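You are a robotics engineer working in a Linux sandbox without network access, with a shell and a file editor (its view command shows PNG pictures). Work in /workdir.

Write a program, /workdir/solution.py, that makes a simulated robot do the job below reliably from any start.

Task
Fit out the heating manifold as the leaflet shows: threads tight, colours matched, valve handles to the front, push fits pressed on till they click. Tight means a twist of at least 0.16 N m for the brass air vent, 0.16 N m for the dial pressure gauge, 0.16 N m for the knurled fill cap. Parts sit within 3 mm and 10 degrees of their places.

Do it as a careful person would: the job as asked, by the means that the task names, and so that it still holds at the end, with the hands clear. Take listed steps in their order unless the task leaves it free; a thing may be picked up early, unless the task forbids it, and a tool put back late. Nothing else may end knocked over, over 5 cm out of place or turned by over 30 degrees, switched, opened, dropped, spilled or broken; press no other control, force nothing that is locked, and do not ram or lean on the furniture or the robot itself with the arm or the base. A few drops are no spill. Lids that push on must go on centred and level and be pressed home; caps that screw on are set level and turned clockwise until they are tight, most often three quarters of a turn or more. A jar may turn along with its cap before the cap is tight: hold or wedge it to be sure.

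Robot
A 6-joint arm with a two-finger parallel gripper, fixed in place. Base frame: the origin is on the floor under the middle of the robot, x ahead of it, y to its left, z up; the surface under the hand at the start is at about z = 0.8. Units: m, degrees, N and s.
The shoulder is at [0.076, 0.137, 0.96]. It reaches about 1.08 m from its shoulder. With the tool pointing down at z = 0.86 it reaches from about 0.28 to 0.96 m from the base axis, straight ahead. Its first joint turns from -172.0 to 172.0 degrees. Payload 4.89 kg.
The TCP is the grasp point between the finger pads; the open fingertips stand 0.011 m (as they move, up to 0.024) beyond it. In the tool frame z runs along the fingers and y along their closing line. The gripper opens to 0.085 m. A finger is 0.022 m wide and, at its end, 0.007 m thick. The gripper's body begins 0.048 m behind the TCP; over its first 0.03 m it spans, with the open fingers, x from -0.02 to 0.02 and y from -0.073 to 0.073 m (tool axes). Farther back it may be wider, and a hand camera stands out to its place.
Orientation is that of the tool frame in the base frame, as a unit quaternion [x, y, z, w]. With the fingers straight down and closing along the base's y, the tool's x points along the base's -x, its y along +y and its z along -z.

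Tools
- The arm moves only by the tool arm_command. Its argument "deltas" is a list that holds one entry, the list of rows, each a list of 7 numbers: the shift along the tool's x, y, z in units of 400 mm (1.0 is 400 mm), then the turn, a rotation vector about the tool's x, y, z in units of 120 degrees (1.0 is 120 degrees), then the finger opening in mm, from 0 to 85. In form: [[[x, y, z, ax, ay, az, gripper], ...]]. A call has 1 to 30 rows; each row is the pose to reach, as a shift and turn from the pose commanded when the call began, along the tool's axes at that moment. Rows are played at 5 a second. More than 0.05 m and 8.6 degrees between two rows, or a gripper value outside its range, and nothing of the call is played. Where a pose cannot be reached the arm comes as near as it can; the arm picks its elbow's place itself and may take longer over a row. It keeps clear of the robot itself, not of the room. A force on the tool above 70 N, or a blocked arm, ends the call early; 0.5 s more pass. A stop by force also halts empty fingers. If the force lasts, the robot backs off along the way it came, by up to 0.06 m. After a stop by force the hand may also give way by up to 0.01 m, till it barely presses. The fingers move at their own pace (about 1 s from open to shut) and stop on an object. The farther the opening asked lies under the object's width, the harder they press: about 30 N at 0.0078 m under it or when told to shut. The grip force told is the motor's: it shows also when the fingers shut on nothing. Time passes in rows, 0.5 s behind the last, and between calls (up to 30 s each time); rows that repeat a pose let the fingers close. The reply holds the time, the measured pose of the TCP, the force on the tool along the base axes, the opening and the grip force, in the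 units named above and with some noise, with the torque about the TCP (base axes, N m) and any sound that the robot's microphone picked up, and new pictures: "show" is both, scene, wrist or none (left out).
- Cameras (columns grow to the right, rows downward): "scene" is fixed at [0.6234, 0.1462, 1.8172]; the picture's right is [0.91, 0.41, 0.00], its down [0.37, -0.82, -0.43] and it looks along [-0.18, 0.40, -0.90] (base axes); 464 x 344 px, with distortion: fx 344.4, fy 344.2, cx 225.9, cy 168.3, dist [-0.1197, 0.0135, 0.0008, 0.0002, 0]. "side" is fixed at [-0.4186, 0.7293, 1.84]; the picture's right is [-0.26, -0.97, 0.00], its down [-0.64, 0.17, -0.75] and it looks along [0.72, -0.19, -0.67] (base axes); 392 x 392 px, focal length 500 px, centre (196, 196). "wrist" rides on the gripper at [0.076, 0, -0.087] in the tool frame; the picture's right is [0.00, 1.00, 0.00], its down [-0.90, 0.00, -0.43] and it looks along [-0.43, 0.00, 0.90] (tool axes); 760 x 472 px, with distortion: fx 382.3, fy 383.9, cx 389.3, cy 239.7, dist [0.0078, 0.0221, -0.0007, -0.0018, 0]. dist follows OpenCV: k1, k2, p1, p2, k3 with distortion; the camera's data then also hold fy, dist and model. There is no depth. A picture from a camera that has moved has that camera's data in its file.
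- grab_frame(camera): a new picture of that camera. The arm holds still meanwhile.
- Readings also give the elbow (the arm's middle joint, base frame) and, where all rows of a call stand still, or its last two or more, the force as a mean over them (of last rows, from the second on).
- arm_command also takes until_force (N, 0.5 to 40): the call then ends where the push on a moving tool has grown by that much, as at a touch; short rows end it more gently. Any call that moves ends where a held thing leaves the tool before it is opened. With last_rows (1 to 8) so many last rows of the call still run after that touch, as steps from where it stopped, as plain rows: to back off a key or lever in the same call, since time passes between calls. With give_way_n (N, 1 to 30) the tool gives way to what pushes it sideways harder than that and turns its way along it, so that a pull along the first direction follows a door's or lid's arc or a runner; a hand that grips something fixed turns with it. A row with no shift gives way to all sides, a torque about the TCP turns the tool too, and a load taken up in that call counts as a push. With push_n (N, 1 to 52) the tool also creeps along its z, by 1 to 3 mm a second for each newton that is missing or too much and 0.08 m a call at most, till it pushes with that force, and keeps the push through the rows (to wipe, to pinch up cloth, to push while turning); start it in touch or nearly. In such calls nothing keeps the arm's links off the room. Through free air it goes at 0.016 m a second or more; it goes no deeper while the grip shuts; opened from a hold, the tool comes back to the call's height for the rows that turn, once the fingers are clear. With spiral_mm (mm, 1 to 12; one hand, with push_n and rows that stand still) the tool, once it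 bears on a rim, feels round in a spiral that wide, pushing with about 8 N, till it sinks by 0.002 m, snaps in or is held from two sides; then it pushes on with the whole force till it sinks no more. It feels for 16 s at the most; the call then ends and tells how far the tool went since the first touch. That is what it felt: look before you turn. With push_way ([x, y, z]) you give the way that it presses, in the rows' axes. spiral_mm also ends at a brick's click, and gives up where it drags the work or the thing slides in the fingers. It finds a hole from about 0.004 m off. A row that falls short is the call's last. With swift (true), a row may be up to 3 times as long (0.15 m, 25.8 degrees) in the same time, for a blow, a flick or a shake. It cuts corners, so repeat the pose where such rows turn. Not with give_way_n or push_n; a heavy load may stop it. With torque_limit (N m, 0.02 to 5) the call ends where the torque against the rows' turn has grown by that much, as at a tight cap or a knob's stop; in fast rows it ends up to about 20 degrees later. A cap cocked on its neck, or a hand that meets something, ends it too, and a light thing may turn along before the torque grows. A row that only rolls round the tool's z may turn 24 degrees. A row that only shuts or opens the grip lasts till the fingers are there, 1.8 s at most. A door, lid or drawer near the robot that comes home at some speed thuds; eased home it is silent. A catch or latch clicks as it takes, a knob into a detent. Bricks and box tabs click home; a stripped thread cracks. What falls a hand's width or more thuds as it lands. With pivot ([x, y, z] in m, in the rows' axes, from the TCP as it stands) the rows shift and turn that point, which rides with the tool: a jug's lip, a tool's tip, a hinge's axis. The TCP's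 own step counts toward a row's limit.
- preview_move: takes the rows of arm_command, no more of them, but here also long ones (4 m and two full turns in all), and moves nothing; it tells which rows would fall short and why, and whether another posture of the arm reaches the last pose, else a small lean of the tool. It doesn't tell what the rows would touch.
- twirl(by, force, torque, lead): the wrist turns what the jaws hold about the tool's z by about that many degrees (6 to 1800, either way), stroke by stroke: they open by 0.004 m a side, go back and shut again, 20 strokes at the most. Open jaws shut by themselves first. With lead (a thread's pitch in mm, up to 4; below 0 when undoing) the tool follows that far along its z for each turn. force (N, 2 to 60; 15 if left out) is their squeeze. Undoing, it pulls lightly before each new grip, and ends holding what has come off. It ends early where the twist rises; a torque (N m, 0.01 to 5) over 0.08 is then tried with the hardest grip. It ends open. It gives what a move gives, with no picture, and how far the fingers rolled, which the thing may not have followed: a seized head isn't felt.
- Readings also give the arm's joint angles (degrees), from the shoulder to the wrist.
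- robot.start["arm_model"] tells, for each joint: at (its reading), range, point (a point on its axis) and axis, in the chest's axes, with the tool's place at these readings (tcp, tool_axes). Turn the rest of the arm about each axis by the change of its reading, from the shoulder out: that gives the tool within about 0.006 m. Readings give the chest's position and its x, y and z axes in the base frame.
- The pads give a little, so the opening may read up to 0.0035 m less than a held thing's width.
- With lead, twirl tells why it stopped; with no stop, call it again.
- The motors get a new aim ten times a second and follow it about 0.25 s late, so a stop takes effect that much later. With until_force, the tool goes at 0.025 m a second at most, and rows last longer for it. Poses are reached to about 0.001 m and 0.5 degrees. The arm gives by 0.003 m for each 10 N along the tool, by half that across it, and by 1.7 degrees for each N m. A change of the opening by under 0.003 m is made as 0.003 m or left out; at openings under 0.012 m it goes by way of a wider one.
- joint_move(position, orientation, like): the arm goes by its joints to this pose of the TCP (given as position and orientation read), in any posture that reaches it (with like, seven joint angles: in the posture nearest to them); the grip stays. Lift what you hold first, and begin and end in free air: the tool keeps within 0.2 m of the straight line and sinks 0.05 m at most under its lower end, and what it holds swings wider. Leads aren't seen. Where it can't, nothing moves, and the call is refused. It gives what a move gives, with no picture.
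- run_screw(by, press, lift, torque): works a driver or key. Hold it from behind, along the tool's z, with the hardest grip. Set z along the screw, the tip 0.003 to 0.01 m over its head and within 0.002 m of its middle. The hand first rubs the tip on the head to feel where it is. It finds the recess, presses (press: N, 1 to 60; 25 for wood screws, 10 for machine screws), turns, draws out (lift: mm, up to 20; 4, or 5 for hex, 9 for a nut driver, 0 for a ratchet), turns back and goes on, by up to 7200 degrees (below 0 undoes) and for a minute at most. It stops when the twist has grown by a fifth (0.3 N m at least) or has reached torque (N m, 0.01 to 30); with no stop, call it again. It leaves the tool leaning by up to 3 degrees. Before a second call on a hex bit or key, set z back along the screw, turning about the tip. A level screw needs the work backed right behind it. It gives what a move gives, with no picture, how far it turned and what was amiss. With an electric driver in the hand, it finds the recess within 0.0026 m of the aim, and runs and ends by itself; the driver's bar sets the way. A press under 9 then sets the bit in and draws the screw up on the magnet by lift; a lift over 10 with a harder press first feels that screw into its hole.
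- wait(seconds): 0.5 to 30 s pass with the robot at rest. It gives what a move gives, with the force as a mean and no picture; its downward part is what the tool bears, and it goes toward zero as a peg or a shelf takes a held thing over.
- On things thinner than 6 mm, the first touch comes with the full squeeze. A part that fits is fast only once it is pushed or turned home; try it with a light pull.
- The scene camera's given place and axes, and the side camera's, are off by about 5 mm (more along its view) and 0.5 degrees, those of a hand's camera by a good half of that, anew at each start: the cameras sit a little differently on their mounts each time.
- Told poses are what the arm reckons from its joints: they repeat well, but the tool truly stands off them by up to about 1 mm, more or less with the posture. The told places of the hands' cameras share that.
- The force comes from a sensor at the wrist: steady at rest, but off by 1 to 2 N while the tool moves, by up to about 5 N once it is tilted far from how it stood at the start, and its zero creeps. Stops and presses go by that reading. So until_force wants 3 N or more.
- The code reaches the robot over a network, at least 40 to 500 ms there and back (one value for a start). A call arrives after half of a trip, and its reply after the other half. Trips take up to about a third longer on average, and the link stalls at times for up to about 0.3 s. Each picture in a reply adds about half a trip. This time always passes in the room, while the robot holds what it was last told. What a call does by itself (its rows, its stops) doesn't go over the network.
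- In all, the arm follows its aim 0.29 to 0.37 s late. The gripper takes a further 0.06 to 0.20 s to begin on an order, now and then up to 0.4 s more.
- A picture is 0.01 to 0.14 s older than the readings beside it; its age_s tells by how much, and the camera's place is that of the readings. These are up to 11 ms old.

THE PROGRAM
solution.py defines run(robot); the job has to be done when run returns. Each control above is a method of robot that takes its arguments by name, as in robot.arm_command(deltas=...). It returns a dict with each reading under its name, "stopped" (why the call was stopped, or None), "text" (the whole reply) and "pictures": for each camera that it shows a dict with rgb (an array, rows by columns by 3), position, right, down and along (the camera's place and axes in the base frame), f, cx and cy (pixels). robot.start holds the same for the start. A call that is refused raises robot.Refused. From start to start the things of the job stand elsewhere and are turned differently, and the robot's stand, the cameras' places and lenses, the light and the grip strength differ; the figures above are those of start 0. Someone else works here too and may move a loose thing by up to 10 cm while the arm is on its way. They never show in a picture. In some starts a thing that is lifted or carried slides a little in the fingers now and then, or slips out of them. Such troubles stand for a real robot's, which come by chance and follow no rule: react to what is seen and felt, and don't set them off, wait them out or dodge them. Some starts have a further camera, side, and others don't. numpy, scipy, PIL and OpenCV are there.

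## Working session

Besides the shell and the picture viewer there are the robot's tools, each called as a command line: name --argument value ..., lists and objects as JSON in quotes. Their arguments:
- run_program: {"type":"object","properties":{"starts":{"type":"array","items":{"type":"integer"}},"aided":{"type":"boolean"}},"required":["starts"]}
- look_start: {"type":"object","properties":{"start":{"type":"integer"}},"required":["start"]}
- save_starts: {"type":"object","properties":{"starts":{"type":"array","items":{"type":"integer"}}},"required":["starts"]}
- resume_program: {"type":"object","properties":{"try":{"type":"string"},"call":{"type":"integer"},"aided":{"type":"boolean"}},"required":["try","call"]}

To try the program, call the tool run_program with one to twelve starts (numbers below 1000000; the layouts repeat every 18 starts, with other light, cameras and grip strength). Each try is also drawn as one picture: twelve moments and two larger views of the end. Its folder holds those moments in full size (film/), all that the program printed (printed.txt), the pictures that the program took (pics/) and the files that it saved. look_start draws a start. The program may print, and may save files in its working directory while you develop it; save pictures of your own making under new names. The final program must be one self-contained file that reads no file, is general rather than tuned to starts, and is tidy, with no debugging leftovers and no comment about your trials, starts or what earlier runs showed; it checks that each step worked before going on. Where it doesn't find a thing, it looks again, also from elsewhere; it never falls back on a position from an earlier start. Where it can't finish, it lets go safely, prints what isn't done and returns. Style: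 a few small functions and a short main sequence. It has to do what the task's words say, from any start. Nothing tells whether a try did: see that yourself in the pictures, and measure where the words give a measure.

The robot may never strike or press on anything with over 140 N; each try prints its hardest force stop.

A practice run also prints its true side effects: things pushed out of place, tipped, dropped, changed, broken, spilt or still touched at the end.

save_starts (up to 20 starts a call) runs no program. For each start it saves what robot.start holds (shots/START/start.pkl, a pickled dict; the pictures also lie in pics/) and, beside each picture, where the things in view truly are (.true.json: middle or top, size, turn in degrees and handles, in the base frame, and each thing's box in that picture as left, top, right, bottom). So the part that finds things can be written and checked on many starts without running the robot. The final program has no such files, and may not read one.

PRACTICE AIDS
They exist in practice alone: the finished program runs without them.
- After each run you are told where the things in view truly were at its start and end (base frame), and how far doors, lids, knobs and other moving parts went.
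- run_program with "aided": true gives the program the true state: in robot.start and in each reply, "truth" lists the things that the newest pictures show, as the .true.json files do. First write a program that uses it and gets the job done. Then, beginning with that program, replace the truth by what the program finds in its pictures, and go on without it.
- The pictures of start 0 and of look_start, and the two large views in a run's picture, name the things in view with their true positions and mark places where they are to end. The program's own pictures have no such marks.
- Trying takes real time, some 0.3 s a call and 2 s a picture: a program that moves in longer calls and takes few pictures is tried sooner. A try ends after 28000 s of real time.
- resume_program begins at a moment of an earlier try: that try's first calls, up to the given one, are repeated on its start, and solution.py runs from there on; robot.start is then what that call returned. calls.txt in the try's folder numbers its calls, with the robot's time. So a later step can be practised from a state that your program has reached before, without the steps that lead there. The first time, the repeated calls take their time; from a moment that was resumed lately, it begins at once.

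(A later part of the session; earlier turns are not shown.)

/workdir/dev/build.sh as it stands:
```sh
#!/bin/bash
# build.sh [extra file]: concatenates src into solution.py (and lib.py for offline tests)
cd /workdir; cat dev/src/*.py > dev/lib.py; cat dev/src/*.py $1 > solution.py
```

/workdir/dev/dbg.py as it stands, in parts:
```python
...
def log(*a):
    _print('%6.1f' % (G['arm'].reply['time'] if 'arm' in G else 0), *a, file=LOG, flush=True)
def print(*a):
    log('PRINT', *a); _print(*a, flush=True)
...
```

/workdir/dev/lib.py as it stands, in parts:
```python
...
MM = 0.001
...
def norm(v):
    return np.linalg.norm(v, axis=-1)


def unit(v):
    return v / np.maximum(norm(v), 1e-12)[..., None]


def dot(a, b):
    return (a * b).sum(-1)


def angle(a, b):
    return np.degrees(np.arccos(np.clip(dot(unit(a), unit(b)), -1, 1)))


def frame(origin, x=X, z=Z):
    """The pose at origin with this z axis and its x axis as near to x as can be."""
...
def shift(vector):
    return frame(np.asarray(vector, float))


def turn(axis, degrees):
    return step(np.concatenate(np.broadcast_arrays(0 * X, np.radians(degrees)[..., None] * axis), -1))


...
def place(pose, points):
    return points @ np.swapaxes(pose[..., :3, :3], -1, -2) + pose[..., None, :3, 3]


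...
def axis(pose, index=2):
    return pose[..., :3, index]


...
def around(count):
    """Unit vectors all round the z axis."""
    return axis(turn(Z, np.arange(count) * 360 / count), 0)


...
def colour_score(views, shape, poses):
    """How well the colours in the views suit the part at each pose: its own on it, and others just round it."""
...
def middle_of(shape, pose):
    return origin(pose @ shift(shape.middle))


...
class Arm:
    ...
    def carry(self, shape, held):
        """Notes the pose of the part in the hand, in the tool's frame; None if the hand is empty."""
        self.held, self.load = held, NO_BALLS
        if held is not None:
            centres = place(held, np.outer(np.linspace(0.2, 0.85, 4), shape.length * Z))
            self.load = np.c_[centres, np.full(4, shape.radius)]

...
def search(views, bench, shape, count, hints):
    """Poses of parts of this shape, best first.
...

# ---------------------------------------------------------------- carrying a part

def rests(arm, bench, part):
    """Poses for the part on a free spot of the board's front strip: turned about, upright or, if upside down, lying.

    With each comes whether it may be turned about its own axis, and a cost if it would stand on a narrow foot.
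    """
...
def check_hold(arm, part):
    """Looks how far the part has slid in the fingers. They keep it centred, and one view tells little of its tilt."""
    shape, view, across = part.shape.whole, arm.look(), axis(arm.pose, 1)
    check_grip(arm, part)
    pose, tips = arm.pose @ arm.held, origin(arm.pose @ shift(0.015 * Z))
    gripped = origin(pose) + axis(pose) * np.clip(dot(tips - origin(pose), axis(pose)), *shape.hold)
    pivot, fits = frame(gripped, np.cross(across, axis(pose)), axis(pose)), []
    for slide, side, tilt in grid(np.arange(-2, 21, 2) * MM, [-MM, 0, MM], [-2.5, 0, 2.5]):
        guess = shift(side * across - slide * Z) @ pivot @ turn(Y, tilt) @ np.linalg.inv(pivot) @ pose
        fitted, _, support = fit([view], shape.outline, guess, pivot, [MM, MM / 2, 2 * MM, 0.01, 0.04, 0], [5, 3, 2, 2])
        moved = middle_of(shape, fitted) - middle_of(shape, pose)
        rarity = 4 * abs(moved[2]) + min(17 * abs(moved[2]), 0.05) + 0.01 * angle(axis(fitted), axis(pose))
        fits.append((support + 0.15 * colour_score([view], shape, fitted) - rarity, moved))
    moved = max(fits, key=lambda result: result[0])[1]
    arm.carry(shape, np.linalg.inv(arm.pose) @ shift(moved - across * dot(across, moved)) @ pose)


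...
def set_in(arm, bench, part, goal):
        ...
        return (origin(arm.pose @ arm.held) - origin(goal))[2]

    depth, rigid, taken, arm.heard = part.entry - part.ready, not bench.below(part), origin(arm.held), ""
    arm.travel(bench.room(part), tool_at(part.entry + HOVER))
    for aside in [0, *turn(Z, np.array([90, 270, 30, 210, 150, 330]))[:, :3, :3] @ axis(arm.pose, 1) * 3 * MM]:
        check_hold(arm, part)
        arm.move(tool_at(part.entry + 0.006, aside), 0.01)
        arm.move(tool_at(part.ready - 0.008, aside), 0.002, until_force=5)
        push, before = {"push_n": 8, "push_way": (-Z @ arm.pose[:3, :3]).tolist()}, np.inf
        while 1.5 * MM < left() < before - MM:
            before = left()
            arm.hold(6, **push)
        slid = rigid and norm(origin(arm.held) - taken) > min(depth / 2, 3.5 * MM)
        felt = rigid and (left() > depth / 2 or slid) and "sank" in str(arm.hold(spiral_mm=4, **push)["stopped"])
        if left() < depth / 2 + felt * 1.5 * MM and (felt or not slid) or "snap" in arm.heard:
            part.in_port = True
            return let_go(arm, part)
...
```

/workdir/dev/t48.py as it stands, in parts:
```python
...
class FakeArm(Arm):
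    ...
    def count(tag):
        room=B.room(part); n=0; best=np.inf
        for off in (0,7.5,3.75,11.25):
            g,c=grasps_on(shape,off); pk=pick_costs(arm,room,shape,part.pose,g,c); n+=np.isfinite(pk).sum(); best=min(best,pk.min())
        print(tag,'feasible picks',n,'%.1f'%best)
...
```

```bash
cd /workdir && cp dev/final_v1.py solution.py; for s in 148 153 158 159; do echo "=== $s"; cat runs/025_start$s/log.txt | awk '/FAULT red tail/{f=1} f' | grep -E "FAULT|PRINT|lean|foot|after" | sed -e "s/{'until_force': 5}/dip/; s/{'push_n': 8}/push/; s/gripper=.*//; s/roll [-0-9]* //; s/stopped=row//; s/tip at.*to_port/port/; s/tool axis.*//; s/after  mid.*|//" | tr -s ' ' | cut -c1-90 | awk '{printf "%s%s",$0,(/dip|push/ && ++n%3 ? " ;" : "\n")} !/dip|push/{n=0}' | head -70; done
```

```text
=== 148
 342.4 FAULT red tail topple
 355.8 PRINT red tail: FAULT toppled
 380.2 lean 60 port True 
 401.9 off truth [-0.6 -0. 0.8] tilt 0/0 yaw 63.0
 407.9 #195 dip foot [-87.1 0.3 98.8] 16: F force=[0.9, -1.6, 0.0]  ; 450.5 lean 0 port True 
 465.5 FAULT blue tail topple
 480.6 PRINT blue tail: FAULT toppled
 505.0 lean 90 port True 
 524.8 off truth [1.7 0.2 0.8] tilt 0/1 yaw -23.0
 529.0 #248 dip foot [-28.9 -0. 116.6] 6: F force=[1.4, 1.0, -1.0]  ; 531.0 #249 push foot [-28.5 0.5 108.2] force=[3.9, 0.1, 0.0]  ; 532.9 #250 push foot [-28.6 0.2 99.1] force=[3.1, 1.3, 9.1] 
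 578.5 lean 0 port True 
 599.6 FAULT yellow tail rack
 606.9 PRINT yellow tail: it slipped out of the fingers
 729.1 lean 0 port True 
 758.8 off truth [-0.3 0.5 0.7] tilt 0/0 yaw 38.0
 765.2 #359 dip foot [29.3 0.6 98.7] 16: F force=[1.1, 0.0, 1.2]  ; 818.1 lean 75 port True 
 832.6 FAULT cap on the red tail aim [2.9 2. 0. ]
 839.3 off truth [ 0.3 -0.4 1.5] tilt 0/2 yaw -128.0
 843.5 #394 dip foot [-84. 2. 188.7] 6: F force=[2.1, -1.5, 0.1]  ; 845.4 #395 push foot [-83.9 1.9 188.6] force=[1.3, -1.5, 9.2]  ; 847.7 off truth [-0.8 -0.6 0.6] tilt 0/2 yaw -128.0
 852.1 #399 dip foot [-86.5 -0.8 186.3] 7: F force=[1.5, -2.2, -1.2]  ; 854.0 #400 push foot [-86.3 -0.5 170. ] force=[1.9, -1.6, -0.8]  ; 889.2 PRINT Not done: air vent, pressure gauge, fill cap, cap on the blue tail, cap on th
=== 153
 402.4 FAULT red tail topple
 416.9 PRINT red tail: FAULT toppled
 445.5 lean 75 port True 
 474.4 off truth [-0.5 -1.5 -0.8] tilt 0/0 yaw -137.0
 479.5 #197 dip foot [-86.6 0.1 115.3] 7: F force=[-0.8, -1.9, 6.2]  ; 481.7 #198 push foot [-86.8 0.3 113. ] force=[-0.9, -1.9, 5.5]  ; 484.0 #199 push foot [-86.6 0.2 110.9] force=[-1.0, -2.4, 5.7] 
 486.3 #200 push foot [-86.7 0.3 108.7] force=[-1.0, -2.1, 5.9]  ; 488.5 #201 push foot [-87. 0.3 106.7] force=[-0.3, -2.1, 5.9]  ; 490.8 #202 push foot [-86.7 0.1 104.4] force=[-0.7, -2.1, 5.6] 
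 493.0 #203 push foot [-86.6 0.5 102.4] force=[-0.8, -2.3, 5.9]  ; 495.3 #204 push foot [-86.6 0.4 100.2] force=[-1.3, -2.3, 5.8]  ; 497.6 #205 push foot [-86.4 0.3 98.6] force=[-0.8, -2.1, 8.1] 
 546.2 lean 0 port True 
 569.4 FAULT blue tail topple
 582.6 PRINT blue tail: FAULT toppled
 611.3 lean 90 port True 
 638.6 off truth [-1.2 -0.9 -0.4] tilt 0/0 yaw -129.0
 645.9 #258 dip foot [-29. 0.3 99. ] 15: F force=[4.8, -7.3, -2.7]  ; 693.8 lean 0 port True 
 720.6 FAULT yellow tail aim [-0.3 -3.5 -0. ]
 724.2 off truth [ 0.4 1.2 -1.9] tilt 0/0 yaw -37.0
 729.7 #287 dip foot [ 28.4 -3.5 115.9] 7: F force=[0.4, -0.3, 0.1]  ; 732.0 #288 push foot [ 28.6 -3.5 115.9] force=[-0.1, -0.9, 8.1]  ; 735.1 off truth [ 0.1 1.8 -2.8] tilt 0/0 yaw -36.0
 740.5 #292 dip foot [ 28.9 -5.8 114.7] 7: F force=[0.1, -0.1, -0.3]  ; 742.7 #293 push foot [ 28.9 -5.8 114.7] force=[-0.8, -0.7, 7.7]  ; 745.8 off truth [-0.1 2.6 -4.1] tilt 0/0 yaw -36.0
 751.1 #297 dip foot [ 28.7 -0.7 114.2] 8: F force=[0.2, -0.9, 0.0]  ; 753.3 #298 push foot [ 28.7 -0.6 114.2] force=[-0.3, -1.6, 8.1]  ; 756.5 off truth [ 0.3 2.3 -3.4] tilt 0/0 yaw -35.0
 762.0 #302 dip foot [ 25.7 -4.6 114. ] 8: F force=[0.3, -0.4, -0.1]  ; 764.2 #303 push foot [ 25.6 -4.7 113.9] force=[-0.8, -1.1, 7.9]  ; 767.4 off truth [ 0.5 2. -3.5] tilt 0/0 yaw -35.0
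 773.0 #307 dip foot [ 31.9 -2.6 114.1] 8: F force=[-0.1, -0.2, -0.4]  ; 775.2 #308 push foot [ 31.5 -1.7 114. ] force=[-0.8, -1.1, 7.6]  ; 778.4 off truth [ 0.5 2.6 -4.2] tilt 0/1 yaw -35.0
 783.9 #312 dip foot [ 31.4 -5. 114.5] 8: F force=[-0.2, 0.0, 0.0]  ; 786.1 #313 push foot [ 31.2 -5.1 114.5] force=[-1.1, -1.0, 7.8]  ; 789.2 off truth [ 0.4 2. -3.7] tilt 0/1 yaw -35.0
 794.7 #317 dip foot [ 24.8 -1.9 114. ] 8: F force=[0.3, -0.8, 0.0]  ; 796.9 #318 push foot [ 25. -1.8 114. ] force=[-0.4, -1.7, 7.6]  ; 798.8 PRINT yellow tail: it does not go into its port
 806.2 off truth [ 2.2 -1.1 -5. ] tilt 0/1 yaw -133.0
 812.2 #323 {'until_force': 4} foot [ 199.7 -125.6 -11.5] 18: F force=[0.1, -1.0, 0.0] 
 828.2 lean 0 port True 
 852.7 off truth [ 0.1 0.8 -1. ] tilt 0/0 yaw -118.0
 858.0 #340 dip foot [ 29.8 0.7 114.7] 7: F force=[-0.8, 0.0, -1.1]  ; 860.3 #341 push foot [29.6 0.8 97.8] force=[-0.9, -1.2, 7.0]  ; 904.9 lean 0 port True 
 920.7 FAULT cap on the red tail aim [-2.9 -2. -0. ]
 926.4 off truth [ 0.5 -0.2 -0.9] tilt 0/0 yaw -171.0
 931.8 #370 dip foot [-89.5 -1.8 186.8] 6: F force=[-0.4, -0.9, 0.1]  ; 934.0 #371 push foot [-89.5 -1.6 186.7] force=[-0.7, -1.5, 9.2]  ; 937.2 off truth [ 0.8 -0.2 -0.5] tilt 0/0 yaw -171.0
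 942.4 #375 dip foot [-90.3 -4.6 187.4] 6: F force=[0.1, -0.6, 0.0]  ; 944.6 #376 push foot [-90.3 -4.5 187.3] force=[-0.3, -1.5, 7.6]  ; 947.7 off truth [ 0.2 -0.2 -0.7] tilt 0/0 yaw -171.0
 952.7 #380 dip foot [-89.8 1.5 187.4] 6: F force=[-0.5, -0.8, -0.4]  ; 954.9 #381 push foot [-89.7 1.7 187.3] force=[-0.8, -1.0, 9.1]  ; 958.0 off truth [ 0.2 -0.6 -1.4] tilt 0/0 yaw -171.0
 962.7 #385 dip foot [-92.3 -3.5 187.1] 5: F force=[-0.7, -1.2, -0.3]  ; 964.9 #386 push foot [-92.2 -3.3 187. ] force=[-1.0, -1.6, 8.9]  ; 968.0 off truth [ 0.3 -0.8 -0.1] tilt 1/1 yaw -171.0
 973.1 #390 dip foot [-86.8 0.5 186.1] 7: F force=[0.6, -1.0, 0.1]  ; 975.5 #391 push foot [-86.6 0.6 185.5] force=[2.0, -1.5, 6.3]  ; 978.6 off truth [-0.1 0.1 -0.7] tilt 0/0 yaw -171.0
 983.5 #395 dip foot [-87. -3.1 187.2] 7: F force=[0.0, -0.6, -0.3]  ; 985.8 #396 push foot [-87.1 -2.6 187. ] force=[-0.6, -0.9, 8.3]  ; 988.9 off truth [-0.2 -0.2 -0.5] tilt 0/0 yaw -171.0
 993.9 #400 dip foot [-92.4 -0.7 187.5] 7: F force=[-0.3, -0.6, 0.0]  ; 996.1 #401 push foot [-92.4 -0.5 187.4] force=[-0.3, -1.2, 7.5]  ; 998.2 PRINT cap on the red tail: it does not go into its port
1005.8 off truth [-0.4 -0.6 -1.6] tilt 0/0 yaw -161.0
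1011.4 #406 {'until_force': 4} foot [ 200.3 -124.4 -7.1] 17: F force=[-0.2, -0.4, -0.6] 
1027.2 lean 0 port True 
1049.6 off truth [ 0.4 -0.5 -0.5] tilt 0/1 yaw -140.0
1056.5 #423 dip foot [-86.6 0.3 169.1] 16: F force=[0.3, -0.6, 0.4]  ;1093.4 PRINT Not done: air vent, pressure gauge, fill cap, cap on the blue tail, cap on th
=== 158
 380.2 FAULT red tail topple
 393.6 PRINT red tail: FAULT toppled
 420.2 lean 90 port True 
 443.8 off truth [-0.6 -0.2 1.3] tilt 0/0 yaw 5.0
 450.2 #198 dip foot [-86.5 0.2 99.5] 16: F force=[0.5, -2.7, -1.4]  ; 494.6 lean 0 port True 
 514.5 FAULT blue tail topple
 526.9 PRINT blue tail: FAULT toppled
 553.7 lean 75 port True 
 580.4 off truth [-1.2 -1.2 1.5] tilt 0/0 yaw -76.0
 587.3 #251 dip foot [-28.9 0. 99.4] 16: F force=[1.0, -2.4, -1.1]  ; 631.1 lean 0 port True 
 655.3 FAULT yellow tail aim [-1.5 -3.2 -0. ]
 658.9 off truth [-0.7 0.9 1. ] tilt 0/0 yaw -13.0
 663.9 #280 dip foot [ 27.5 -2.7 118.1] 7: F force=[0.7, 0.1, 0.8]  ; 666.0 #281 push foot [ 27.6 -2.9 118.1] force=[0.0, -0.6, 8.0]  ; 668.6 off truth [ 0. 1.9 -0.7] tilt 0/1 yaw -13.0
 673.4 #285 dip foot [ 27.4 -5.6 116.1] 7: F force=[0.6, 0.2, 0.7]  ; 675.6 #286 push foot [ 27.5 -5.4 116.1] force=[-0.2, -0.2, 7.8]  ; 678.4 off truth [-0.4 2.9 -1.9] tilt 0/0 yaw -13.0
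 683.3 #290 dip foot [ 27.7 0.2 114.9] 8: F force=[0.6, -0.2, 0.9]  ; 685.5 #291 push foot [ 27.7 0.2 114.9] force=[0.0, -0.5, 7.9]  ; 688.3 off truth [-0.6 2.7 -2.3] tilt 0/0 yaw -13.0
 693.2 #295 dip foot [ 24.8 -4.5 114.5] 8: F force=[0.7, -0.1, 0.7]  ; 695.3 #296 push foot [ 24.9 -4.2 114.5] force=[-0.1, -0.7, 8.0]  ; 698.2 off truth [-0.8 3.4 -2.9] tilt 0/0 yaw -13.0
 703.0 #300 dip foot [ 30.8 -1.5 114.3] 8: F force=[1.0, -0.1, 1.1]  ; 705.2 #301 push foot [ 30.9 -1.4 114.2] force=[0.4, -0.4, 8.1]  ; 708.0 off truth [-0.2 2.9 -2.2] tilt 0/0 yaw -13.0
 713.2 #305 dip foot [ 30.5 -4.5 114.7] 8: F force=[0.7, 0.2, 0.9]  ; 715.3 #306 push foot [ 30.6 -4.5 114.6] force=[-0.2, -0.4, 8.0]  ; 718.2 off truth [-0.7 3.4 -3.3] tilt 0/0 yaw -12.0
 723.4 #310 dip foot [ 24.5 -1.9 113.7] 9: F force=[1.1, -0.3, 1.0]  ; 725.5 #311 push foot [ 24.6 -1.8 113.6] force=[0.4, -1.0, 7.9]  ; 727.2 PRINT yellow tail: it does not go into its port
 734.0 off truth [ 2.3 0. -4.3] tilt 0/0 yaw -89.0
 740.2 #316 {'until_force': 4} foot [ 19.1 -125.1 -10.9] 20: F force=[0.6, 0.4, 1.0] 
 754.5 lean 0 port True 
 776.0 off truth [-0.8 1.8 -0.9] tilt 0/0 yaw -82.0
 781.0 #333 dip foot [ 29.4 1. 113.5] 8: F force=[0.9, 0.1, -0.4]  ; 783.2 #334 push foot [29.1 0.4 97.9] force=[1.4, -0.3, 4.5]  ; 826.2 lean 0 port True 
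 842.1 FAULT cap on the red tail aim [-0.3 -3.5 -0. ]
 846.5 off truth [-0.4 0. 0.9] tilt 0/1 yaw -71.0
 851.2 #363 dip foot [-87.1 -3.4 187.9] 6: F force=[0.5, 0.4, 0.9]  ; 853.4 #364 push foot [-87.1 -3.2 187.7] force=[0.3, 0.1, 7.4]  ; 856.0 off truth [-0.7 0.8 0.5] tilt 0/0 yaw -71.0
 860.9 #368 dip foot [-86.9 -6.6 188.3] 6: F force=[0.4, 0.7, 1.1]  ; 863.0 #369 push foot [-86.9 -6.6 188.2] force=[0.1, 0.2, 7.8]  ; 865.7 off truth [0.1 0.4 1.3] tilt 0/0 yaw -70.0
 870.4 #373 dip foot [-86.8 -0.5 185.7] 7: F force=[1.1, -0.1, -0.4]  ; 872.6 #374 push foot [-86.9 -0.5 169.3] force=[0.4, -0.1, 5.4]  ; 907.1 PRINT Not done: air vent, pressure gauge, fill cap, cap on the blue tail, cap on th
=== 159
 369.2 FAULT red tail topple
 380.6 PRINT red tail: FAULT toppled
 404.3 lean 90 port True 
 430.8 off truth [-0.9 1.6 0.9] tilt 0/0 yaw -158.0
 436.8 #211 dip foot [-86.5 -0.2 98.9] 16: F force=[1.6, 2.2, 4.4]  ; 479.1 lean 0 port True 
 496.7 FAULT blue tail topple
 507.3 PRINT blue tail: FAULT toppled
 531.0 lean 45 port True 
 552.5 #261 {} foot [ 169.3 -157.6 36.2] 6: the held thing left the tool force=[-0.2, 0.6,
 552.5 PRINT blue tail: it slipped out of the fingers
 683.4 lean 90 port True 
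 710.9 off truth [ 0. -0.4 0.7] tilt 0/0 yaw 82.0
 717.1 #347 dip foot [-28.9 -0. 99.6] 16: F force=[2.3, 2.0, 4.3]  ; 759.6 lean 0 port True 
 779.0 FAULT yellow tail rack
 786.1 PRINT yellow tail: it slipped out of the fingers
 935.5 lean 0 port True 
 960.5 off truth [-0.3 -0.1 0.1] tilt 0/0 yaw 15.0
 966.5 #476 dip foot [29.2 -0.1 98.9] 15: F force=[1.0, 0.3, 1.0]  ;1003.7 lean 0 port True 
1016.4 FAULT cap on the red tail aim [-0.9 -3.4 -0. ]
1020.7 off truth [0. 0.3 0.5] tilt 0/1 yaw -12.0
1024.9 #505 dip foot [-88. -3.4 188.1] 6: F force=[0.9, 0.3, 0.8]  ;1026.8 #506 push foot [-88. -3.3 188. ] force=[0.6, 0.1, 7.5]  ;1029.0 off truth [0. 0.7 0.9] tilt 0/0 yaw -12.0
1033.0 #510 dip foot [-87.3 -6. 188.4] 7: F force=[0.7, 0.6, 1.2]  ;1034.8 #511 push foot [-87.4 -5.9 188.3] force=[0.8, 0.3, 8.0]  ;1037.1 off truth [-0.1 0.4 1.4] tilt 0/1 yaw -12.0
1041.3 #515 dip foot [-87.6 -0.3 186.2] 7: F force=[1.2, -0.1, 0.3]  ;1043.2 #516 push foot [-87.6 -0.2 172.3] force=[0.4, 0.5, 0.5]  ;1045.1 #517 push foot [-87.2 -0.5 169.5] force=[1.2, 0.6, 8.3] 
1073.6 PRINT Not done: air vent, pressure gauge, fill cap, cap on the blue tail, cap on th
```

```bash
cd /workdir && python3 - <<'EOF'
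import glob,re,collections,numpy as np
E=collections.defaultdict(list)
for f in sorted(glob.glob('runs/02[345]*/log.txt')):
    L=open(f).read().split('\n'); first=False; lean=None
    for i,l in enumerate(L):
        m=re.search(r'lean (\d+) tip',l)
        if m: lean=int(m.group(1))
        m=re.search(r'#\d+ (set_in|lay_down) (.*) cpu',l)
        if m: ctx,n=m.group(1),m.group(2); first=ctx=='set_in'
        m=re.search(r'before mid .*off truth \[(.*)\] tilt',l)
        if m and first:
            first=False; a=re.search(r'off truth \[(.*)\] tilt',L[i+1])
            kind='cap' if n.startswith('cap') else n.split()[-1] if n.split()[-1] in('valve','tail') else 'thread'
            b,a=[np.array(x.group(1).split(),float) for x in (m,a)]
            if np.linalg.norm(b[:2])<6: E[kind,lean>=40].append([np.linalg.norm(b[:2]),np.linalg.norm(a[:2])])
np.set_printoptions(precision=1,suppress=True,linewidth=200)
for k in sorted(E):
    e=np.array(E[k]); print(k,len(e),'before',np.percentile(e[:,0],[50,90,100]),'after',np.percentile(e[:,1],[50,90,100]))
print(np.array(E['tail',True]).T)
EOF
grep -B12 -A25 "sat askew" runs/025_start159/log.txt | grep -E "VERIFY|PRINT|foot|snap|lean" | cut -c1-170
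```

```text
('cap', False) 6 before [0.6 0.8 1. ] after [0.4 0.6 0.6]
('cap', True) 1 before [0.8 0.8 0.8] after [0.5 0.5 0.5]
('tail', False) 44 before [0.6 1.1 1.4] after [0.8 1.9 2.5]
('tail', True) 15 before [1.2 2.1 3.5] after [1.6 2.1 2.9]
('thread', False) 7 before [0.4 1.2 1.7] after [0.5 1.3 1.8]
('thread', True) 4 before [1.1 1.5 1.5] after [0.8 1.3 1.4]
('valve', False) 30 before [0.6 1.4 1.6] after [0.6 1.1 1.5]
('valve', True) 15 before [0.9 2.3 3.3] after [0.8 1.7 2.3]
[[1.2 1.4 1.3 0.8 0.7 1.9 3.5 1.1 2.2 1.2 0.8 0.8 1.3 0.4 0.9]
 [2.1 0.2 2.  0.1 1.1 1.9 2.9 0.6 1.7 1.6 1.5 0.6 1.7 1.8 0.4]]
 236.6     #119 {'until_force': 5} foot [-29.6  -0.5  71. ] roll 112 stopped=row 8: F force=[-0.1, -0.2, 0.4] gripper=0.0251
 238.5     #120 {'push_n': 8} foot [-29.7  -0.5  70.3] roll 112 force=[-1.2, 0.0, 5.7] gripper=0.0248
 241.0     #121 {'spiral_mm': 4, 'push_n': 8} foot [-28.8  -0.7  64.7] roll 112 stopped=row 2: it sank and bears again, or is held from two sides force=[0.6, -0.1, 0.7] g
 252.5     #126 {'until_force': 28} tcp [-28.7   0.6 140.7] roll 119 stopped=row 19: F heard=snap force=[1.0, -1.2, 1.8] gripper=0.0
 265.6       VERIFY blue valve 1.33 [-0.5 -0.1  0.7 -0.1  1.4  5.4]  off truth [-0.4  0.3  1.1] tilt 1/0 yaw -41.0
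 280.5 PRINT blue valve: it sat askew
 289.9       VERIFY blue valve 1.32 [-0.8  0.   0.5  0.9  1.8 -0.3]  off truth [-0.2  1.5  0.8] tilt 2/0 yaw -46.0
 297.4       lean 0 tip at [ 0.   0.  41.5] to_port True tool axis at goal [-0.0, -0.0, -1.0]
 319.5     #159 {'until_force': 5} foot [28.8  0.4 70.8] roll -5 stopped=row 9: F force=[0.5, -0.5, -2.0] gripper=0.0259
 321.4     #160 {'push_n': 8} foot [28.8  0.4 65.8] roll -5 force=[0.2, -0.8, 3.2] gripper=0.0259
 323.3     #161 {'push_n': 8} foot [28.8  0.5 64.6] roll -5 force=[-0.2, -1.1, 6.9] gripper=0.0259
```

```bash
cd /workdir/dev && python3 - <<'EOF'
def sub(f,a,b):
    s=open(f).read(); assert s.count(a)==1,(f,a,s.count(a)); open(f,'w').write(s.replace(a,b))
f='src/80_job.py'
sub(f,'''    """Looks how far the part has slid in the fingers. They keep it centred, and one view tells little of its tilt."""''',
'''    """Looks how far the part has slid down in the fingers; one view tells no more of its pose than is known."""''')
sub(f,'''        moved = middle_of(shape, fitted) - middle_of(shape, pose)
        rarity = 4 * abs(moved[2]) + min(17 * abs(moved[2]), 0.05) + 0.01 * angle(axis(fitted), axis(pose))
        fits.append((support + 0.15 * colour_score([view], shape, fitted) - rarity, moved))
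    moved = max(fits, key=lambda result: result[0])[1]
    arm.carry(shape, np.linalg.inv(arm.pose) @ shift(moved - across * dot(across, moved)) @ pose)
''','''        rise = (middle_of(shape, fitted) - middle_of(shape, pose))[2]
        rarity = 4 * abs(rise) + min(17 * abs(rise), 0.05) + 0.01 * angle(axis(fitted), axis(pose))
        fits.append((support + 0.15 * colour_score([view], shape, fitted) - rarity, rise))
    arm.carry(shape, np.linalg.inv(arm.pose) @ shift(max(fits)[1] * Z) @ pose)
''')
sub(f,'''{"push_n": 8, "push_way"''','''{"push_n": 8 if rigid else 10, "push_way"''')
EOF
cat src/*.py > lib.py; awk 'length>120' lib.py; diff final_v1.py lib.py
```

```text
7a8
> from itertools import product
23a25,28
> class HemmedIn(Trouble):
>     """The fingers cannot get at a part."""
> 
> 
305c310
< TABLE, BOARD = -15.5 * MM, -6.5 * MM  # heights in the manifold's frame
---
> TABLE, BOARD, BODY_TOP = -15.5 * MM, -6.5 * MM, 52.5 * MM  # heights in the manifold's frame
384,385c389,390
<     points = [grid(along, np.linspace(-0.016, 0.016, 9), [0.0525]), grid(along, [-0.016, 0.016], [0.025, 0.035, 0.045]),
<               grid(along, np.linspace(-0.05, 0.05, 21), [0]),
---
>     points = [grid(along, np.linspace(-0.016, 0.016, 9), [BODY_TOP]), grid(along, np.linspace(-0.05, 0.05, 21), [0]),
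>               grid(along, [-0.016, 0.016], [0.025, 0.035, 0.045]),
493c498,499
<     quality tells how well it was seen at its pose, hidden that it does not show from where the hand sets out for it.
---
>     quality tells how well it was seen at its pose, hidden that it does not show from where the hand sets out for it,
>     hemmed_in how often in a row the fingers could not get at it.
504a511,512
>     hemmed_in: int = 0
>     goes: int = 0
511,518c519,526
<     """The parts in the order of the leaflet's steps."""
<     colours = list(enumerate(["red", "blue", "yellow"], 1))
<     return ([Part("air vent", VENT, 0, 0.0629, 0.0585, 0.0535, True),
<              Part("pressure gauge", GAUGE, 4, 0.0629, 0.0585, 0.0535, True),
<              Part("fill cap", FILL_CAP, 5, 0.0675, 0.0615, 0.0565, True)]
<             + [Part(f"{colour} valve", valve(colour), port, 0.076, 0.064, 0.0575) for port, colour in colours]
<             + [Part(f"{colour} tail", tail(colour), port, 0.1175, 0.0985, 0.0975) for port, colour in colours]
<             + [Part(f"cap on the {colour} tail", CAP, port, 0.1875, 0.169, 0.1675) for port, colour in colours])
---
>     """The leaflet's steps in their order, each with its parts."""
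>     colours = list(enumerate(COLOURS, 1))
>     return [[Part("air vent", VENT, 0, 0.0629, 0.0585, 0.0535, True)],
>             [Part("pressure gauge", GAUGE, 4, 0.0629, 0.0585, 0.0535, True)],
>             [Part("fill cap", FILL_CAP, 5, 0.0675, 0.0615, 0.0565, True)],
>             [Part(f"{colour} valve", valve(colour), port, 0.076, 0.064, 0.0575) for port, colour in colours],
>             [Part(f"{colour} tail", tail(colour), port, 0.1175, 0.0985, 0.0975) for port, colour in colours],
>             [Part(f"cap on the {colour} tail", CAP, port, 0.1875, 0.169, 0.1675) for port, colour in colours]]
548,549c556,557
< def in_manifold(bench, points):
<     at = local(bench, points)
---
> def over_manifold(bench, points):
>     at = (points - origin(bench)) @ bench[:3, :3]
552a561,564
> def in_manifold(bench, points):
>     return over_manifold(bench, points) & (points[..., 2] < origin(bench)[2] + BODY_TOP)
> 
> 
584a597,608
> def colour_mismatch(views, shape, pose):
>     """How much more the coloured patches of a valve or tail look like another of the leaflet's colours."""
>     colours = np.array([list(MATERIALS).index(name) for name in COLOURS])
>     patch, sums, shown = np.isin(shape.materials, colours), np.zeros(len(colours)), 1
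>     points, normals = place(pose, shape.skin[patch]), shape.normals[patch] @ pose[:3, :3].T
>     for view in views:
>         facing = dot(unit(origin(view.camera) - points), normals) > 0.25
>         likeness, free = view.evidence(view.project(points[facing]), colours[:, None])
>         sums, shown = sums + likeness @ free, shown + free.sum()
>     return (sums.max() - sums @ np.isin(colours, shape.telling)) / shown
> 
> 
613,614c637,638
< def seeds(views, bench, shape, count):
<     """The places on the bench where the part's telling colours stand out most."""
---
> def seeds(views, bench, shape, level, count=12):
>     """The places where the telling colours stand out most, for a part that rests at about this level."""
617c641
<     for height in BOARD + np.array([shape.radius, shape.length * 0.6]):
---
>     for height in level + np.array([shape.radius, shape.length * 0.6]):
622c646
<         means = np.where(in_manifold(bench, points), -0.5, total / seen)
---
>         means = np.where(over_manifold(bench, points), -0.5, total / seen)
634,635c658,662
< def guesses_near(views, bench, shape, seed, stances):
<     """For each stance the part's best pose near the seed, by colour alone, best first. The best of many are varied."""
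---
> def guesses_near(views, bench, shape, seed, stances, perched=False):
>     """For each stance the part's best pose near the seed, by colour alone, best first. The best of many are varied.
> 
>     The part rests on the bench, unless it is perched on something, which may be at any height.
>     """
640c667,668
<         poses = grounded(bench, shape, middles @ shift(-shape.middle))
---
>         poses = middles @ shift(-shape.middle)
>         poses = poses if perched else grounded(bench, shape, poses)
656c684,685
<         quality = support + 0.3 * colour_score(views, model, pose) + 0.5 * bare_share(views, model, pose)
---
>         quality = (support + 0.3 * colour_score(views, model, pose) + 0.5 * bare_share(views, model, pose)
>                    - 0.2 * colour_mismatch(views, model, pose))
729c758,761
<     """What the arm must keep clear of: the bench top and a cloud of points on the things that stand on it."""
---
>     """What the arm must keep clear of: the bench top and a cloud of points on the things that stand on it.
> 
>     The points are not exact, so the hand may seem to reach into them by the slack.
>     """
732a765
>         self.slack = 1.5 * MM
955c988
<             possible[possible] = (things > -1.5 * MM) & (floor > 0.5 * MM)
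---
>             possible[possible] = (things > -room.slack) & (floor > 0.5 * MM)
1000,1001c1033,1034
<         self.pose, self.parts, self.clutter = pose, leaflet(), np.zeros((0, 3))
<         self.touched, self.doubted, self.surveys = [], [], 0
---
>         self.pose, self.steps, self.clutter = pose, leaflet(), np.zeros((0, 3))
>         self.parts, self.touched, self.doubted, self.surveys = sum(self.steps, []), [], [], 0
1009a1043,1046
>     def below(self, part):
>         """The parts that come before this one at its port, from the bottom up."""
>         return [other for other in self.parts if other.port == part.port and other.seat < part.seat]
> 
1075,1077c1112
<     """Poses of parts of this shape, best first: sought where hinted, upright and toppled, until enough are sure."""
<     def too_few():
<         return sum(quality > shape.sure + 0.1 for quality, _ in bench.ranked(shape, fits)) < count
---
>     """Poses of parts of this shape, best first.
1078a1114,1115
>     Until enough are sure they are sought where hinted, upright, toppled and, once work has begun, on top of things.
>     """
1081,1087c1118,1124
<     if too_few():
<         spots = [(best_views(views, seed), seed) for seed in seeds(views, bench.pose, shape, 12)]
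<         spots = [(near, seed) for near, seed in spots if len(near) > 1]
<         fits += [settle(near, shape, guesses_near(near, bench.pose, shape, seed, UPRIGHT)[1]) for near, seed in spots]
<     if too_few():
<         rest = [(*guesses_near(near, bench.pose, shape, seed, toppled(shape)), near) for near, seed in spots]
<         fits += [settle(near, shape, guesses) for _, guesses, near in sorted(rest, key=lambda one: -one[0])[:7]]
---
>     for perched, stances in product([False, True][:1 + bench.surveys], (UPRIGHT, toppled(shape))):
>         if sum(quality > shape.sure + 0.1 for quality, _ in bench.ranked(shape, fits)) >= count:
>             break
>         spots = [(best_views(views, seed), seed) for seed in seeds(views, bench.pose, shape, BOARD + 0.03 * perched)]
>         found = sorted(((*guesses_near(near, bench.pose, shape, seed, stances, perched), near)
>                         for near, seed in spots if len(near) > 1), key=lambda one: -one[0])
>         fits += [settle(near, shape, guesses) for _, guesses, near in found[:None if stances is UPRIGHT else 7]]
1118c1155,1156
<     guesses = [guesses_near(views, bench.pose, shape, middle, some)[1] for some in (stances, toppled(shape))]
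---
>     perched = over_manifold(bench.pose, middle) or (guess - grounded(bench.pose, shape, guess))[2, 3] > 0.012
>     guesses = [guesses_near(views, bench.pose, shape, middle, some, perched)[1] for some in (stances, toppled(shape))]
1136,1137d1173
<     if part.pose is None:
<         raise Trouble("it was not found")
1146a1183
>     skin = place(part.pose, shape.skin)
1148c1185
<             or bench.in_parts(place(part.pose, shape.skin), 2 * MM, part).mean() > 0.3):
---
>             or (bench.in_parts(skin, 2 * MM, part) | in_manifold(bench.pose, skin)).mean() > 0.3):
1151c1188
<         raise Trouble("it is not where it was seen")
---
>         raise Trouble("it is not where it was looked for")
1185a1223
>     room.slack *= min(1 + part.hemmed_in, 4)
1204,1205c1242,1243
<     part.pose = None
<     raise Trouble("there is no way to take it")
---
>     part.hemmed_in += 1
>     raise HemmedIn("there is no way to take it")
1258,1259c1296,1297
<     """Looks at the part in the hand, where it may have slid."""
<     shape, view = part.shape, arm.look()
---
>     """Looks how far the part has slid down in the fingers; one view tells no more of its pose than is known."""
>     shape, view, across = part.shape.whole, arm.look(), axis(arm.pose, 1)
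1263,1268c1301,1308
<     pivot, fits = frame(gripped, np.cross(axis(arm.pose, 1), axis(pose)), axis(pose)), []
<     for slide in np.arange(0, 0.021, 0.002):
<         fitted, _, support = fit([view], shape.whole.outline, shift(-slide * Z) @ pose, pivot,
<                                  [0.001, 0.0005, 0.002, 0.01, 0.04, 0], [5, 3, 2, 2])
<         fits.append((support - 5 * slide, fitted))
<     arm.carry(shape, np.linalg.inv(arm.pose) @ max(fits, key=lambda result: result[0])[1])
---
>     pivot, fits = frame(gripped, np.cross(across, axis(pose)), axis(pose)), []
>     for slide, side, tilt in grid(np.arange(-2, 21, 2) * MM, [-MM, 0, MM], [-2.5, 0, 2.5]):
>         guess = shift(side * across - slide * Z) @ pivot @ turn(Y, tilt) @ np.linalg.inv(pivot) @ pose
>         fitted, _, support = fit([view], shape.outline, guess, pivot, [MM, MM / 2, 2 * MM, 0.01, 0.04, 0], [5, 3, 2, 2])
>         rise = (middle_of(shape, fitted) - middle_of(shape, pose))[2]
>         rarity = 4 * abs(rise) + min(17 * abs(rise), 0.05) + 0.01 * angle(axis(fitted), axis(pose))
>         fits.append((support + 0.15 * colour_score([view], shape, fitted) - rarity, rise))
>     arm.carry(shape, np.linalg.inv(arm.pose) @ shift(max(fits)[1] * Z) @ pose)
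1286c1326
<     """Lowers the part into its port; pushes lightly if it binds, and feels for the way in if it stays on the rim.
---
>     """Lowers the part into its port and pushes lightly if it binds; tries a little aside if it stays on the rim.
1288c1328
<     If it has slid in the fingers, its height does not tell whether it is in, so that has to be felt.
---
>     On a rigid port the way in is also felt for, and so is whether a part is in that has slid in the fingers.
1290,1291c1330,1331
<     def tool_at(height):
<         return shift((height - part.ready) * Z) @ goal @ np.linalg.inv(arm.held)
---
>     def tool_at(height, aside=0):
>         return shift((height - part.ready) * Z + aside) @ goal @ np.linalg.inv(arm.held)
1297c1337
<     depth, taken, arm.heard = part.entry - part.ready, origin(arm.held), ""
---
>     depth, rigid, taken, arm.heard = part.entry - part.ready, not bench.below(part), origin(arm.held), ""
1299c1339
<     for _ in range(2):
---
>     for aside in [0, *turn(Z, np.array([90, 270, 30, 210, 150, 330]))[:, :3, :3] @ axis(arm.pose, 1) * 3 * MM]:
1301,1303c1341,1343
<         arm.move(tool_at(part.entry + 0.006), 0.01)
<         arm.move(tool_at(part.ready - 0.008), 0.002, until_force=5)
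<         push, before, felt = {"push_n": 8, "push_way": (-Z @ arm.pose[:3, :3]).tolist()}, np.inf, False
---
>         arm.move(tool_at(part.entry + 0.006, aside), 0.01)
>         arm.move(tool_at(part.ready - 0.008, aside), 0.002, until_force=5)
>         push, before = {"push_n": 8 if rigid else 10, "push_way": (-Z @ arm.pose[:3, :3]).tolist()}, np.inf
1307,1310c1347,1349
<         slid = part.threaded and norm(origin(arm.held) - taken) > depth / 2
<         if left() > depth / 2 or slid:
<             felt = "sank" in str(arm.hold(spiral_mm=4, **push)["stopped"]) and part.threaded
<         if (left() < 0.8 * depth if felt else left() < depth / 2 and not slid) or "snap" in arm.heard:
---
>         slid = rigid and norm(origin(arm.held) - taken) > min(depth / 2, 3.5 * MM)
>         felt = rigid and (left() > depth / 2 or slid) and "sank" in str(arm.hold(spiral_mm=4, **push)["stopped"])
>         if left() < depth / 2 + felt * 1.5 * MM and (felt or not slid) or "snap" in arm.heard:
1430c1469
<     if part.pose is None:
---
>     if part.pose is None or part.hemmed_in:
1431a1471,1472
>     if part.pose is None:  # it is nowhere on the bench, so it may be caught at its port
>         part.pose = bench.port(part, part.ready)
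1434a1476
>     part.hemmed_in = 0
1446c1488
< def install(arm, bench, part, below):
---
> def install(arm, bench, part):
1448c1490,1491
<     for _ in range(GOES):
---
>     while not part.done and part.goes < GOES:
>         part.goes += 1
1455c1498
<                 for fitted in below[:1] + [part]:  # the valve may have turned under the part
---
>                 for fitted in bench.below(part)[:1] + [part]:  # the valve may have turned under the part
1457c1500,1501
<                 return
---
>         except HemmedIn as trouble:  # the other parts of its step go first, which may make room
>             return print(f"{part.name}: {trouble}")
1469,1472c1513,1516
<     for index, part in enumerate(bench.parts):
<         below = [other for other in bench.parts[:index] if other.port == part.port]
<         if all(other.fast for other in below):
<             install(arm, bench, part, below)
---
>     for parts in bench.steps:
>         for part in parts * GOES:
>             if all(other.fast for other in bench.below(part)):
>                 install(arm, bench, part)
```

```bash
cd /workdir/dev && python3 - <<'EOF'
def sub(f,a,b):
    s=open(f).read(); assert s.count(a)==1,(f,a,s.count(a)); open(f,'w').write(s.replace(a,b))
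f='src/80_job.py'
sub(f,'''    for aside in [0, *turn(Z, np.array([90, 270, 30, 210, 150, 330]))[:, :3, :3] @ axis(arm.pose, 1) * 3 * MM]:
''','''    for aside in place(frame(0 * X, np.cross(axis(arm.pose, 1), Z)), ASIDES):
''')
sub(f,'''# ---------------------------------------------------------------- carrying a part

''','''# ---------------------------------------------------------------- carrying a part

ASIDES = 2.5 * MM * np.vstack([0 * X, around(6)[[0, 3, 1, 4, 2, 5]]])  # x is the way that a held part may swivel


''')
sub(f,'''    """Looks how far the part has slid down in the fingers; one view tells no more of its pose than is known."""''',
'''    """Looks how far the part has slid down in the fingers. The rest of its pose is better known than one view tells."""''')
EOF
cat src/*.py > lib.py; awk 'length>120' lib.py; python3 -m pyflakes lib.py 2>&1 | head; sed -n '/^def check_hold/,/^def free_hand/p' lib.py; cat src/10_arm.py; python3 - <<'EOF'
from lib import *
print((place(frame(0*X,np.cross(unit(np.array([1,1,.01])),Z)),ASIDES)*1e3).round(1))
EOF
```

```text
python3.13: No module named pyflakes
def check_hold(arm, part):
    """Looks how far the part has slid down in the fingers. The rest of its pose is better known than one view tells."""
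    shape, view, across = part.shape.whole, arm.look(), axis(arm.pose, 1)
    check_grip(arm, part)
    pose, tips = arm.pose @ arm.held, origin(arm.pose @ shift(0.015 * Z))
    gripped = origin(pose) + axis(pose) * np.clip(dot(tips - origin(pose), axis(pose)), *shape.hold)
    pivot, fits = frame(gripped, np.cross(across, axis(pose)), axis(pose)), []
    for slide, side, tilt in grid(np.arange(-2, 21, 2) * MM, [-MM, 0, MM], [-2.5, 0, 2.5]):
        guess = shift(side * across - slide * Z) @ pivot @ turn(Y, tilt) @ np.linalg.inv(pivot) @ pose
        fitted, _, support = fit([view], shape.outline, guess, pivot, [MM, MM / 2, 2 * MM, 0.01, 0.04, 0], [5, 3, 2, 2])
        rise = (middle_of(shape, fitted) - middle_of(shape, pose))[2]
        rarity = 4 * abs(rise) + min(17 * abs(rise), 0.05) + 0.01 * angle(axis(fitted), axis(pose))
        fits.append((support + 0.15 * colour_score([view], shape, fitted) - rarity, rise))
    arm.carry(shape, np.linalg.inv(arm.pose) @ shift(max(fits)[1] * Z) @ pose)


def let_go(arm, part):
    part.pose = arm.pose @ arm.held
    arm.carry(part.shape, None)
    arm.grip(2 * part.shape.radius + SPARE)
    arm.move(shift(HOVER * Z) @ arm.pose, 0.01)


def lay_down(arm, bench, part, goal):
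    arm.travel(bench.room(part), shift(HOVER * Z) @ goal @ np.linalg.inv(arm.held))
    check_hold(arm, part)
    arm.move(shift(-0.008 * Z) @ goal @ np.linalg.inv(arm.held), 0.002, until_force=4)
    let_go(arm, part)


def set_in(arm, bench, part, goal):
    """Lowers the part into its port and pushes lightly if it binds; tries a little aside if it stays on the rim.

    On a rigid port the way in is also felt for, and so is whether a part is in that has slid in the fingers.
    """
    def tool_at(height, aside=0):
        return shift((height - part.ready) * Z + aside) @ goal @ np.linalg.inv(arm.held)

    def left():
        check_grip(arm, part)
        return (origin(arm.pose @ arm.held) - origin(goal))[2]

    depth, rigid, taken, arm.heard = part.entry - part.ready, not bench.below(part), origin(arm.held), ""
    arm.travel(bench.room(part), tool_at(part.entry + HOVER))
    for aside in place(frame(0 * X, np.cross(axis(arm.pose, 1), Z)), ASIDES):
        check_hold(arm, part)
        arm.move(tool_at(part.entry + 0.006, aside), 0.01)
        arm.move(tool_at(part.ready - 0.008, aside), 0.002, until_force=5)
        push, before = {"push_n": 8 if rigid else 10, "push_way": (-Z @ arm.pose[:3, :3]).tolist()}, np.inf
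        while 1.5 * MM < left() < before - MM:
            before = left()
            arm.hold(6, **push)
        slid = rigid and norm(origin(arm.held) - taken) > min(depth / 2, 3.5 * MM)
        felt = rigid and (left() > depth / 2 or slid) and "sank" in str(arm.hold(spiral_mm=4, **push)["stopped"])
        if left() < depth / 2 + felt * 1.5 * MM and (felt or not slid) or "snap" in arm.heard:
            part.in_port = True
            return let_go(arm, part)
        arm.move(tool_at(part.entry + HOVER), 0.01)
    raise Trouble("it does not go into its port")


def free_hand(arm, bench, part):


# ---------------------------------------------------------------- the arm's shape

UPPER_ARM, FOREARM, SIDE_STEP, WRIST, HAND = 0.425, 0.392, 0.134, 0.100, 0.242
JOINT_LIMITS = np.array([[-165, -90, 14, -60, 22, -168], [165, 105, 150, 250, 158, 168]])


def joints_for(base, tool):
    """The joint angles for tool poses, elbow up; NaN where a pose is out of comfortable reach."""
    wrist = origin(tool) - HAND * axis(tool) - base
    with np.errstate(invalid="ignore"):
        pan = np.arctan2(wrist[..., 1], wrist[..., 0]) - np.arcsin(SIDE_STEP / norm(wrist[..., :2]))
        ahead = np.stack([np.cos(pan), np.sin(pan), 0 * pan], -1)
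        side = np.cross(Z, ahead)
        link = unit(np.cross(axis(tool), side))
        out, up = dot(wrist - WRIST * link, ahead), (wrist - WRIST * link)[..., 2]
        elbow = np.arccos((out ** 2 + up ** 2 - UPPER_ARM ** 2 - FOREARM ** 2) / (2 * UPPER_ARM * FOREARM))
        lift = np.arctan2(out, up) - np.arctan2(FOREARM * np.sin(elbow), UPPER_ARM + FOREARM * np.cos(elbow))
        pitch = lift + elbow + np.arctan2(link[..., 2], dot(link, ahead))
        swing = np.arccos(np.clip(dot(axis(tool), side), -1, 1))
        roll = np.arctan2(dot(link, axis(tool, 1)), -dot(link, axis(tool, 0)))
    joints = np.degrees(np.stack([pan, lift, elbow, pitch, swing, roll], -1))
    within = ((joints >= JOINT_LIMITS[0]) & (joints <= JOINT_LIMITS[1])).all(-1)
    return np.where(within[..., None], joints, np.nan)


def links_at(base, joints):
    """The poses of the elbow, the two wrist joints and the tool."""
    pan, lift, elbow, pitch, swing, roll = np.moveaxis(joints, -1, 0)
    at_elbow = shift(base) @ turn(Z, pan) @ turn(Y, lift) @ shift(UPPER_ARM * Z) @ turn(Y, elbow)
    at_pitch = at_elbow @ shift(FOREARM * Z) @ turn(Y, -pitch)
    at_swing = at_pitch @ shift(WRIST * X + SIDE_STEP * Y) @ turn(X, 90 - swing)
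    return at_elbow, at_pitch, at_swing, at_swing @ turn(Y, 180) @ shift(HAND * Z) @ turn(Z, roll)


def tip_length(opening):
    """How far the fingertips stand beyond the TCP."""
    return np.sqrt(0.0572 ** 2 - (opening / 2 - 0.0049) ** 2) - 0.0325


def hand_balls(opening):
    """Balls (x, y, z, radius) in the tool frame that fill fingers, gripper and camera."""
    finger = [(x, 3.7, -z, 4.2) for x in (-7.5, 0, 7.5) for z in (3.7, 10, 17, 24, 31)]
    finger += [(x, y, -z, 7.5) for x in (-7, 7) for y, z in ((8, 34), (16, 43), (26, 51), (8, 47))]
    finger = np.array(finger) * MM + [0, opening / 2, tip_length(opening), 0]
    knuckle = np.array([(x, y + k * opening / MM, z, 13) for x in (-7, 7)
                        for y, k, z in ((30, 0.36, -45), (42, 0.22, -60), (45, 0.12, -78), (12, 0.3, -55))]) * MM
    body = [(0, 0, z, 41) for z in (-100, -125, -150, -180, -210)]
    camera = [(50, 0, -125, 22), (80, 0, -108, 30)]
    half = np.vstack([finger, knuckle])
    return np.vstack([half, half * [1, -1, 1, 1], np.array(body + camera) * MM])


def arm_balls(base, joints, balls):
    """The centres and radii of the given balls on the tool and of balls along wrist and forearm."""
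    at_elbow, at_pitch, at_swing, tool = links_at(base, joints)
    centres = [place(tool, balls[:, :3]), place(at_elbow, np.outer([0.1, 0.17, 0.24, 0.31], Z)),
               place(at_pitch, np.outer([-0.02, 0.04, 0.09, 0.134], Y)), place(at_swing, np.outer([-0.05, 0], X))]
    return np.concatenate(centres, -2), np.r_[balls[:, 3], np.full(10, 0.058)]
[[ 0.   0.   0. ]
 [ 1.8 -1.8  0. ]
 [-1.8  1.8  0. ]
 [ 2.4  0.6  0. ]
 [-2.4 -0.6  0. ]
 [ 0.6  2.4  0. ]
 [-0.6 -2.4  0. ]]
```

```bash
cd /workdir && dev/build.sh && cp solution.py dev/final_v2.py && md5sum solution.py && grep -c "" solution.py && grep -n -E "open\(|pickle|truth|FAULT" solution.py
```

```text
97c80bf6fdea535780abee93fd04d35e  solution.py
1522
```

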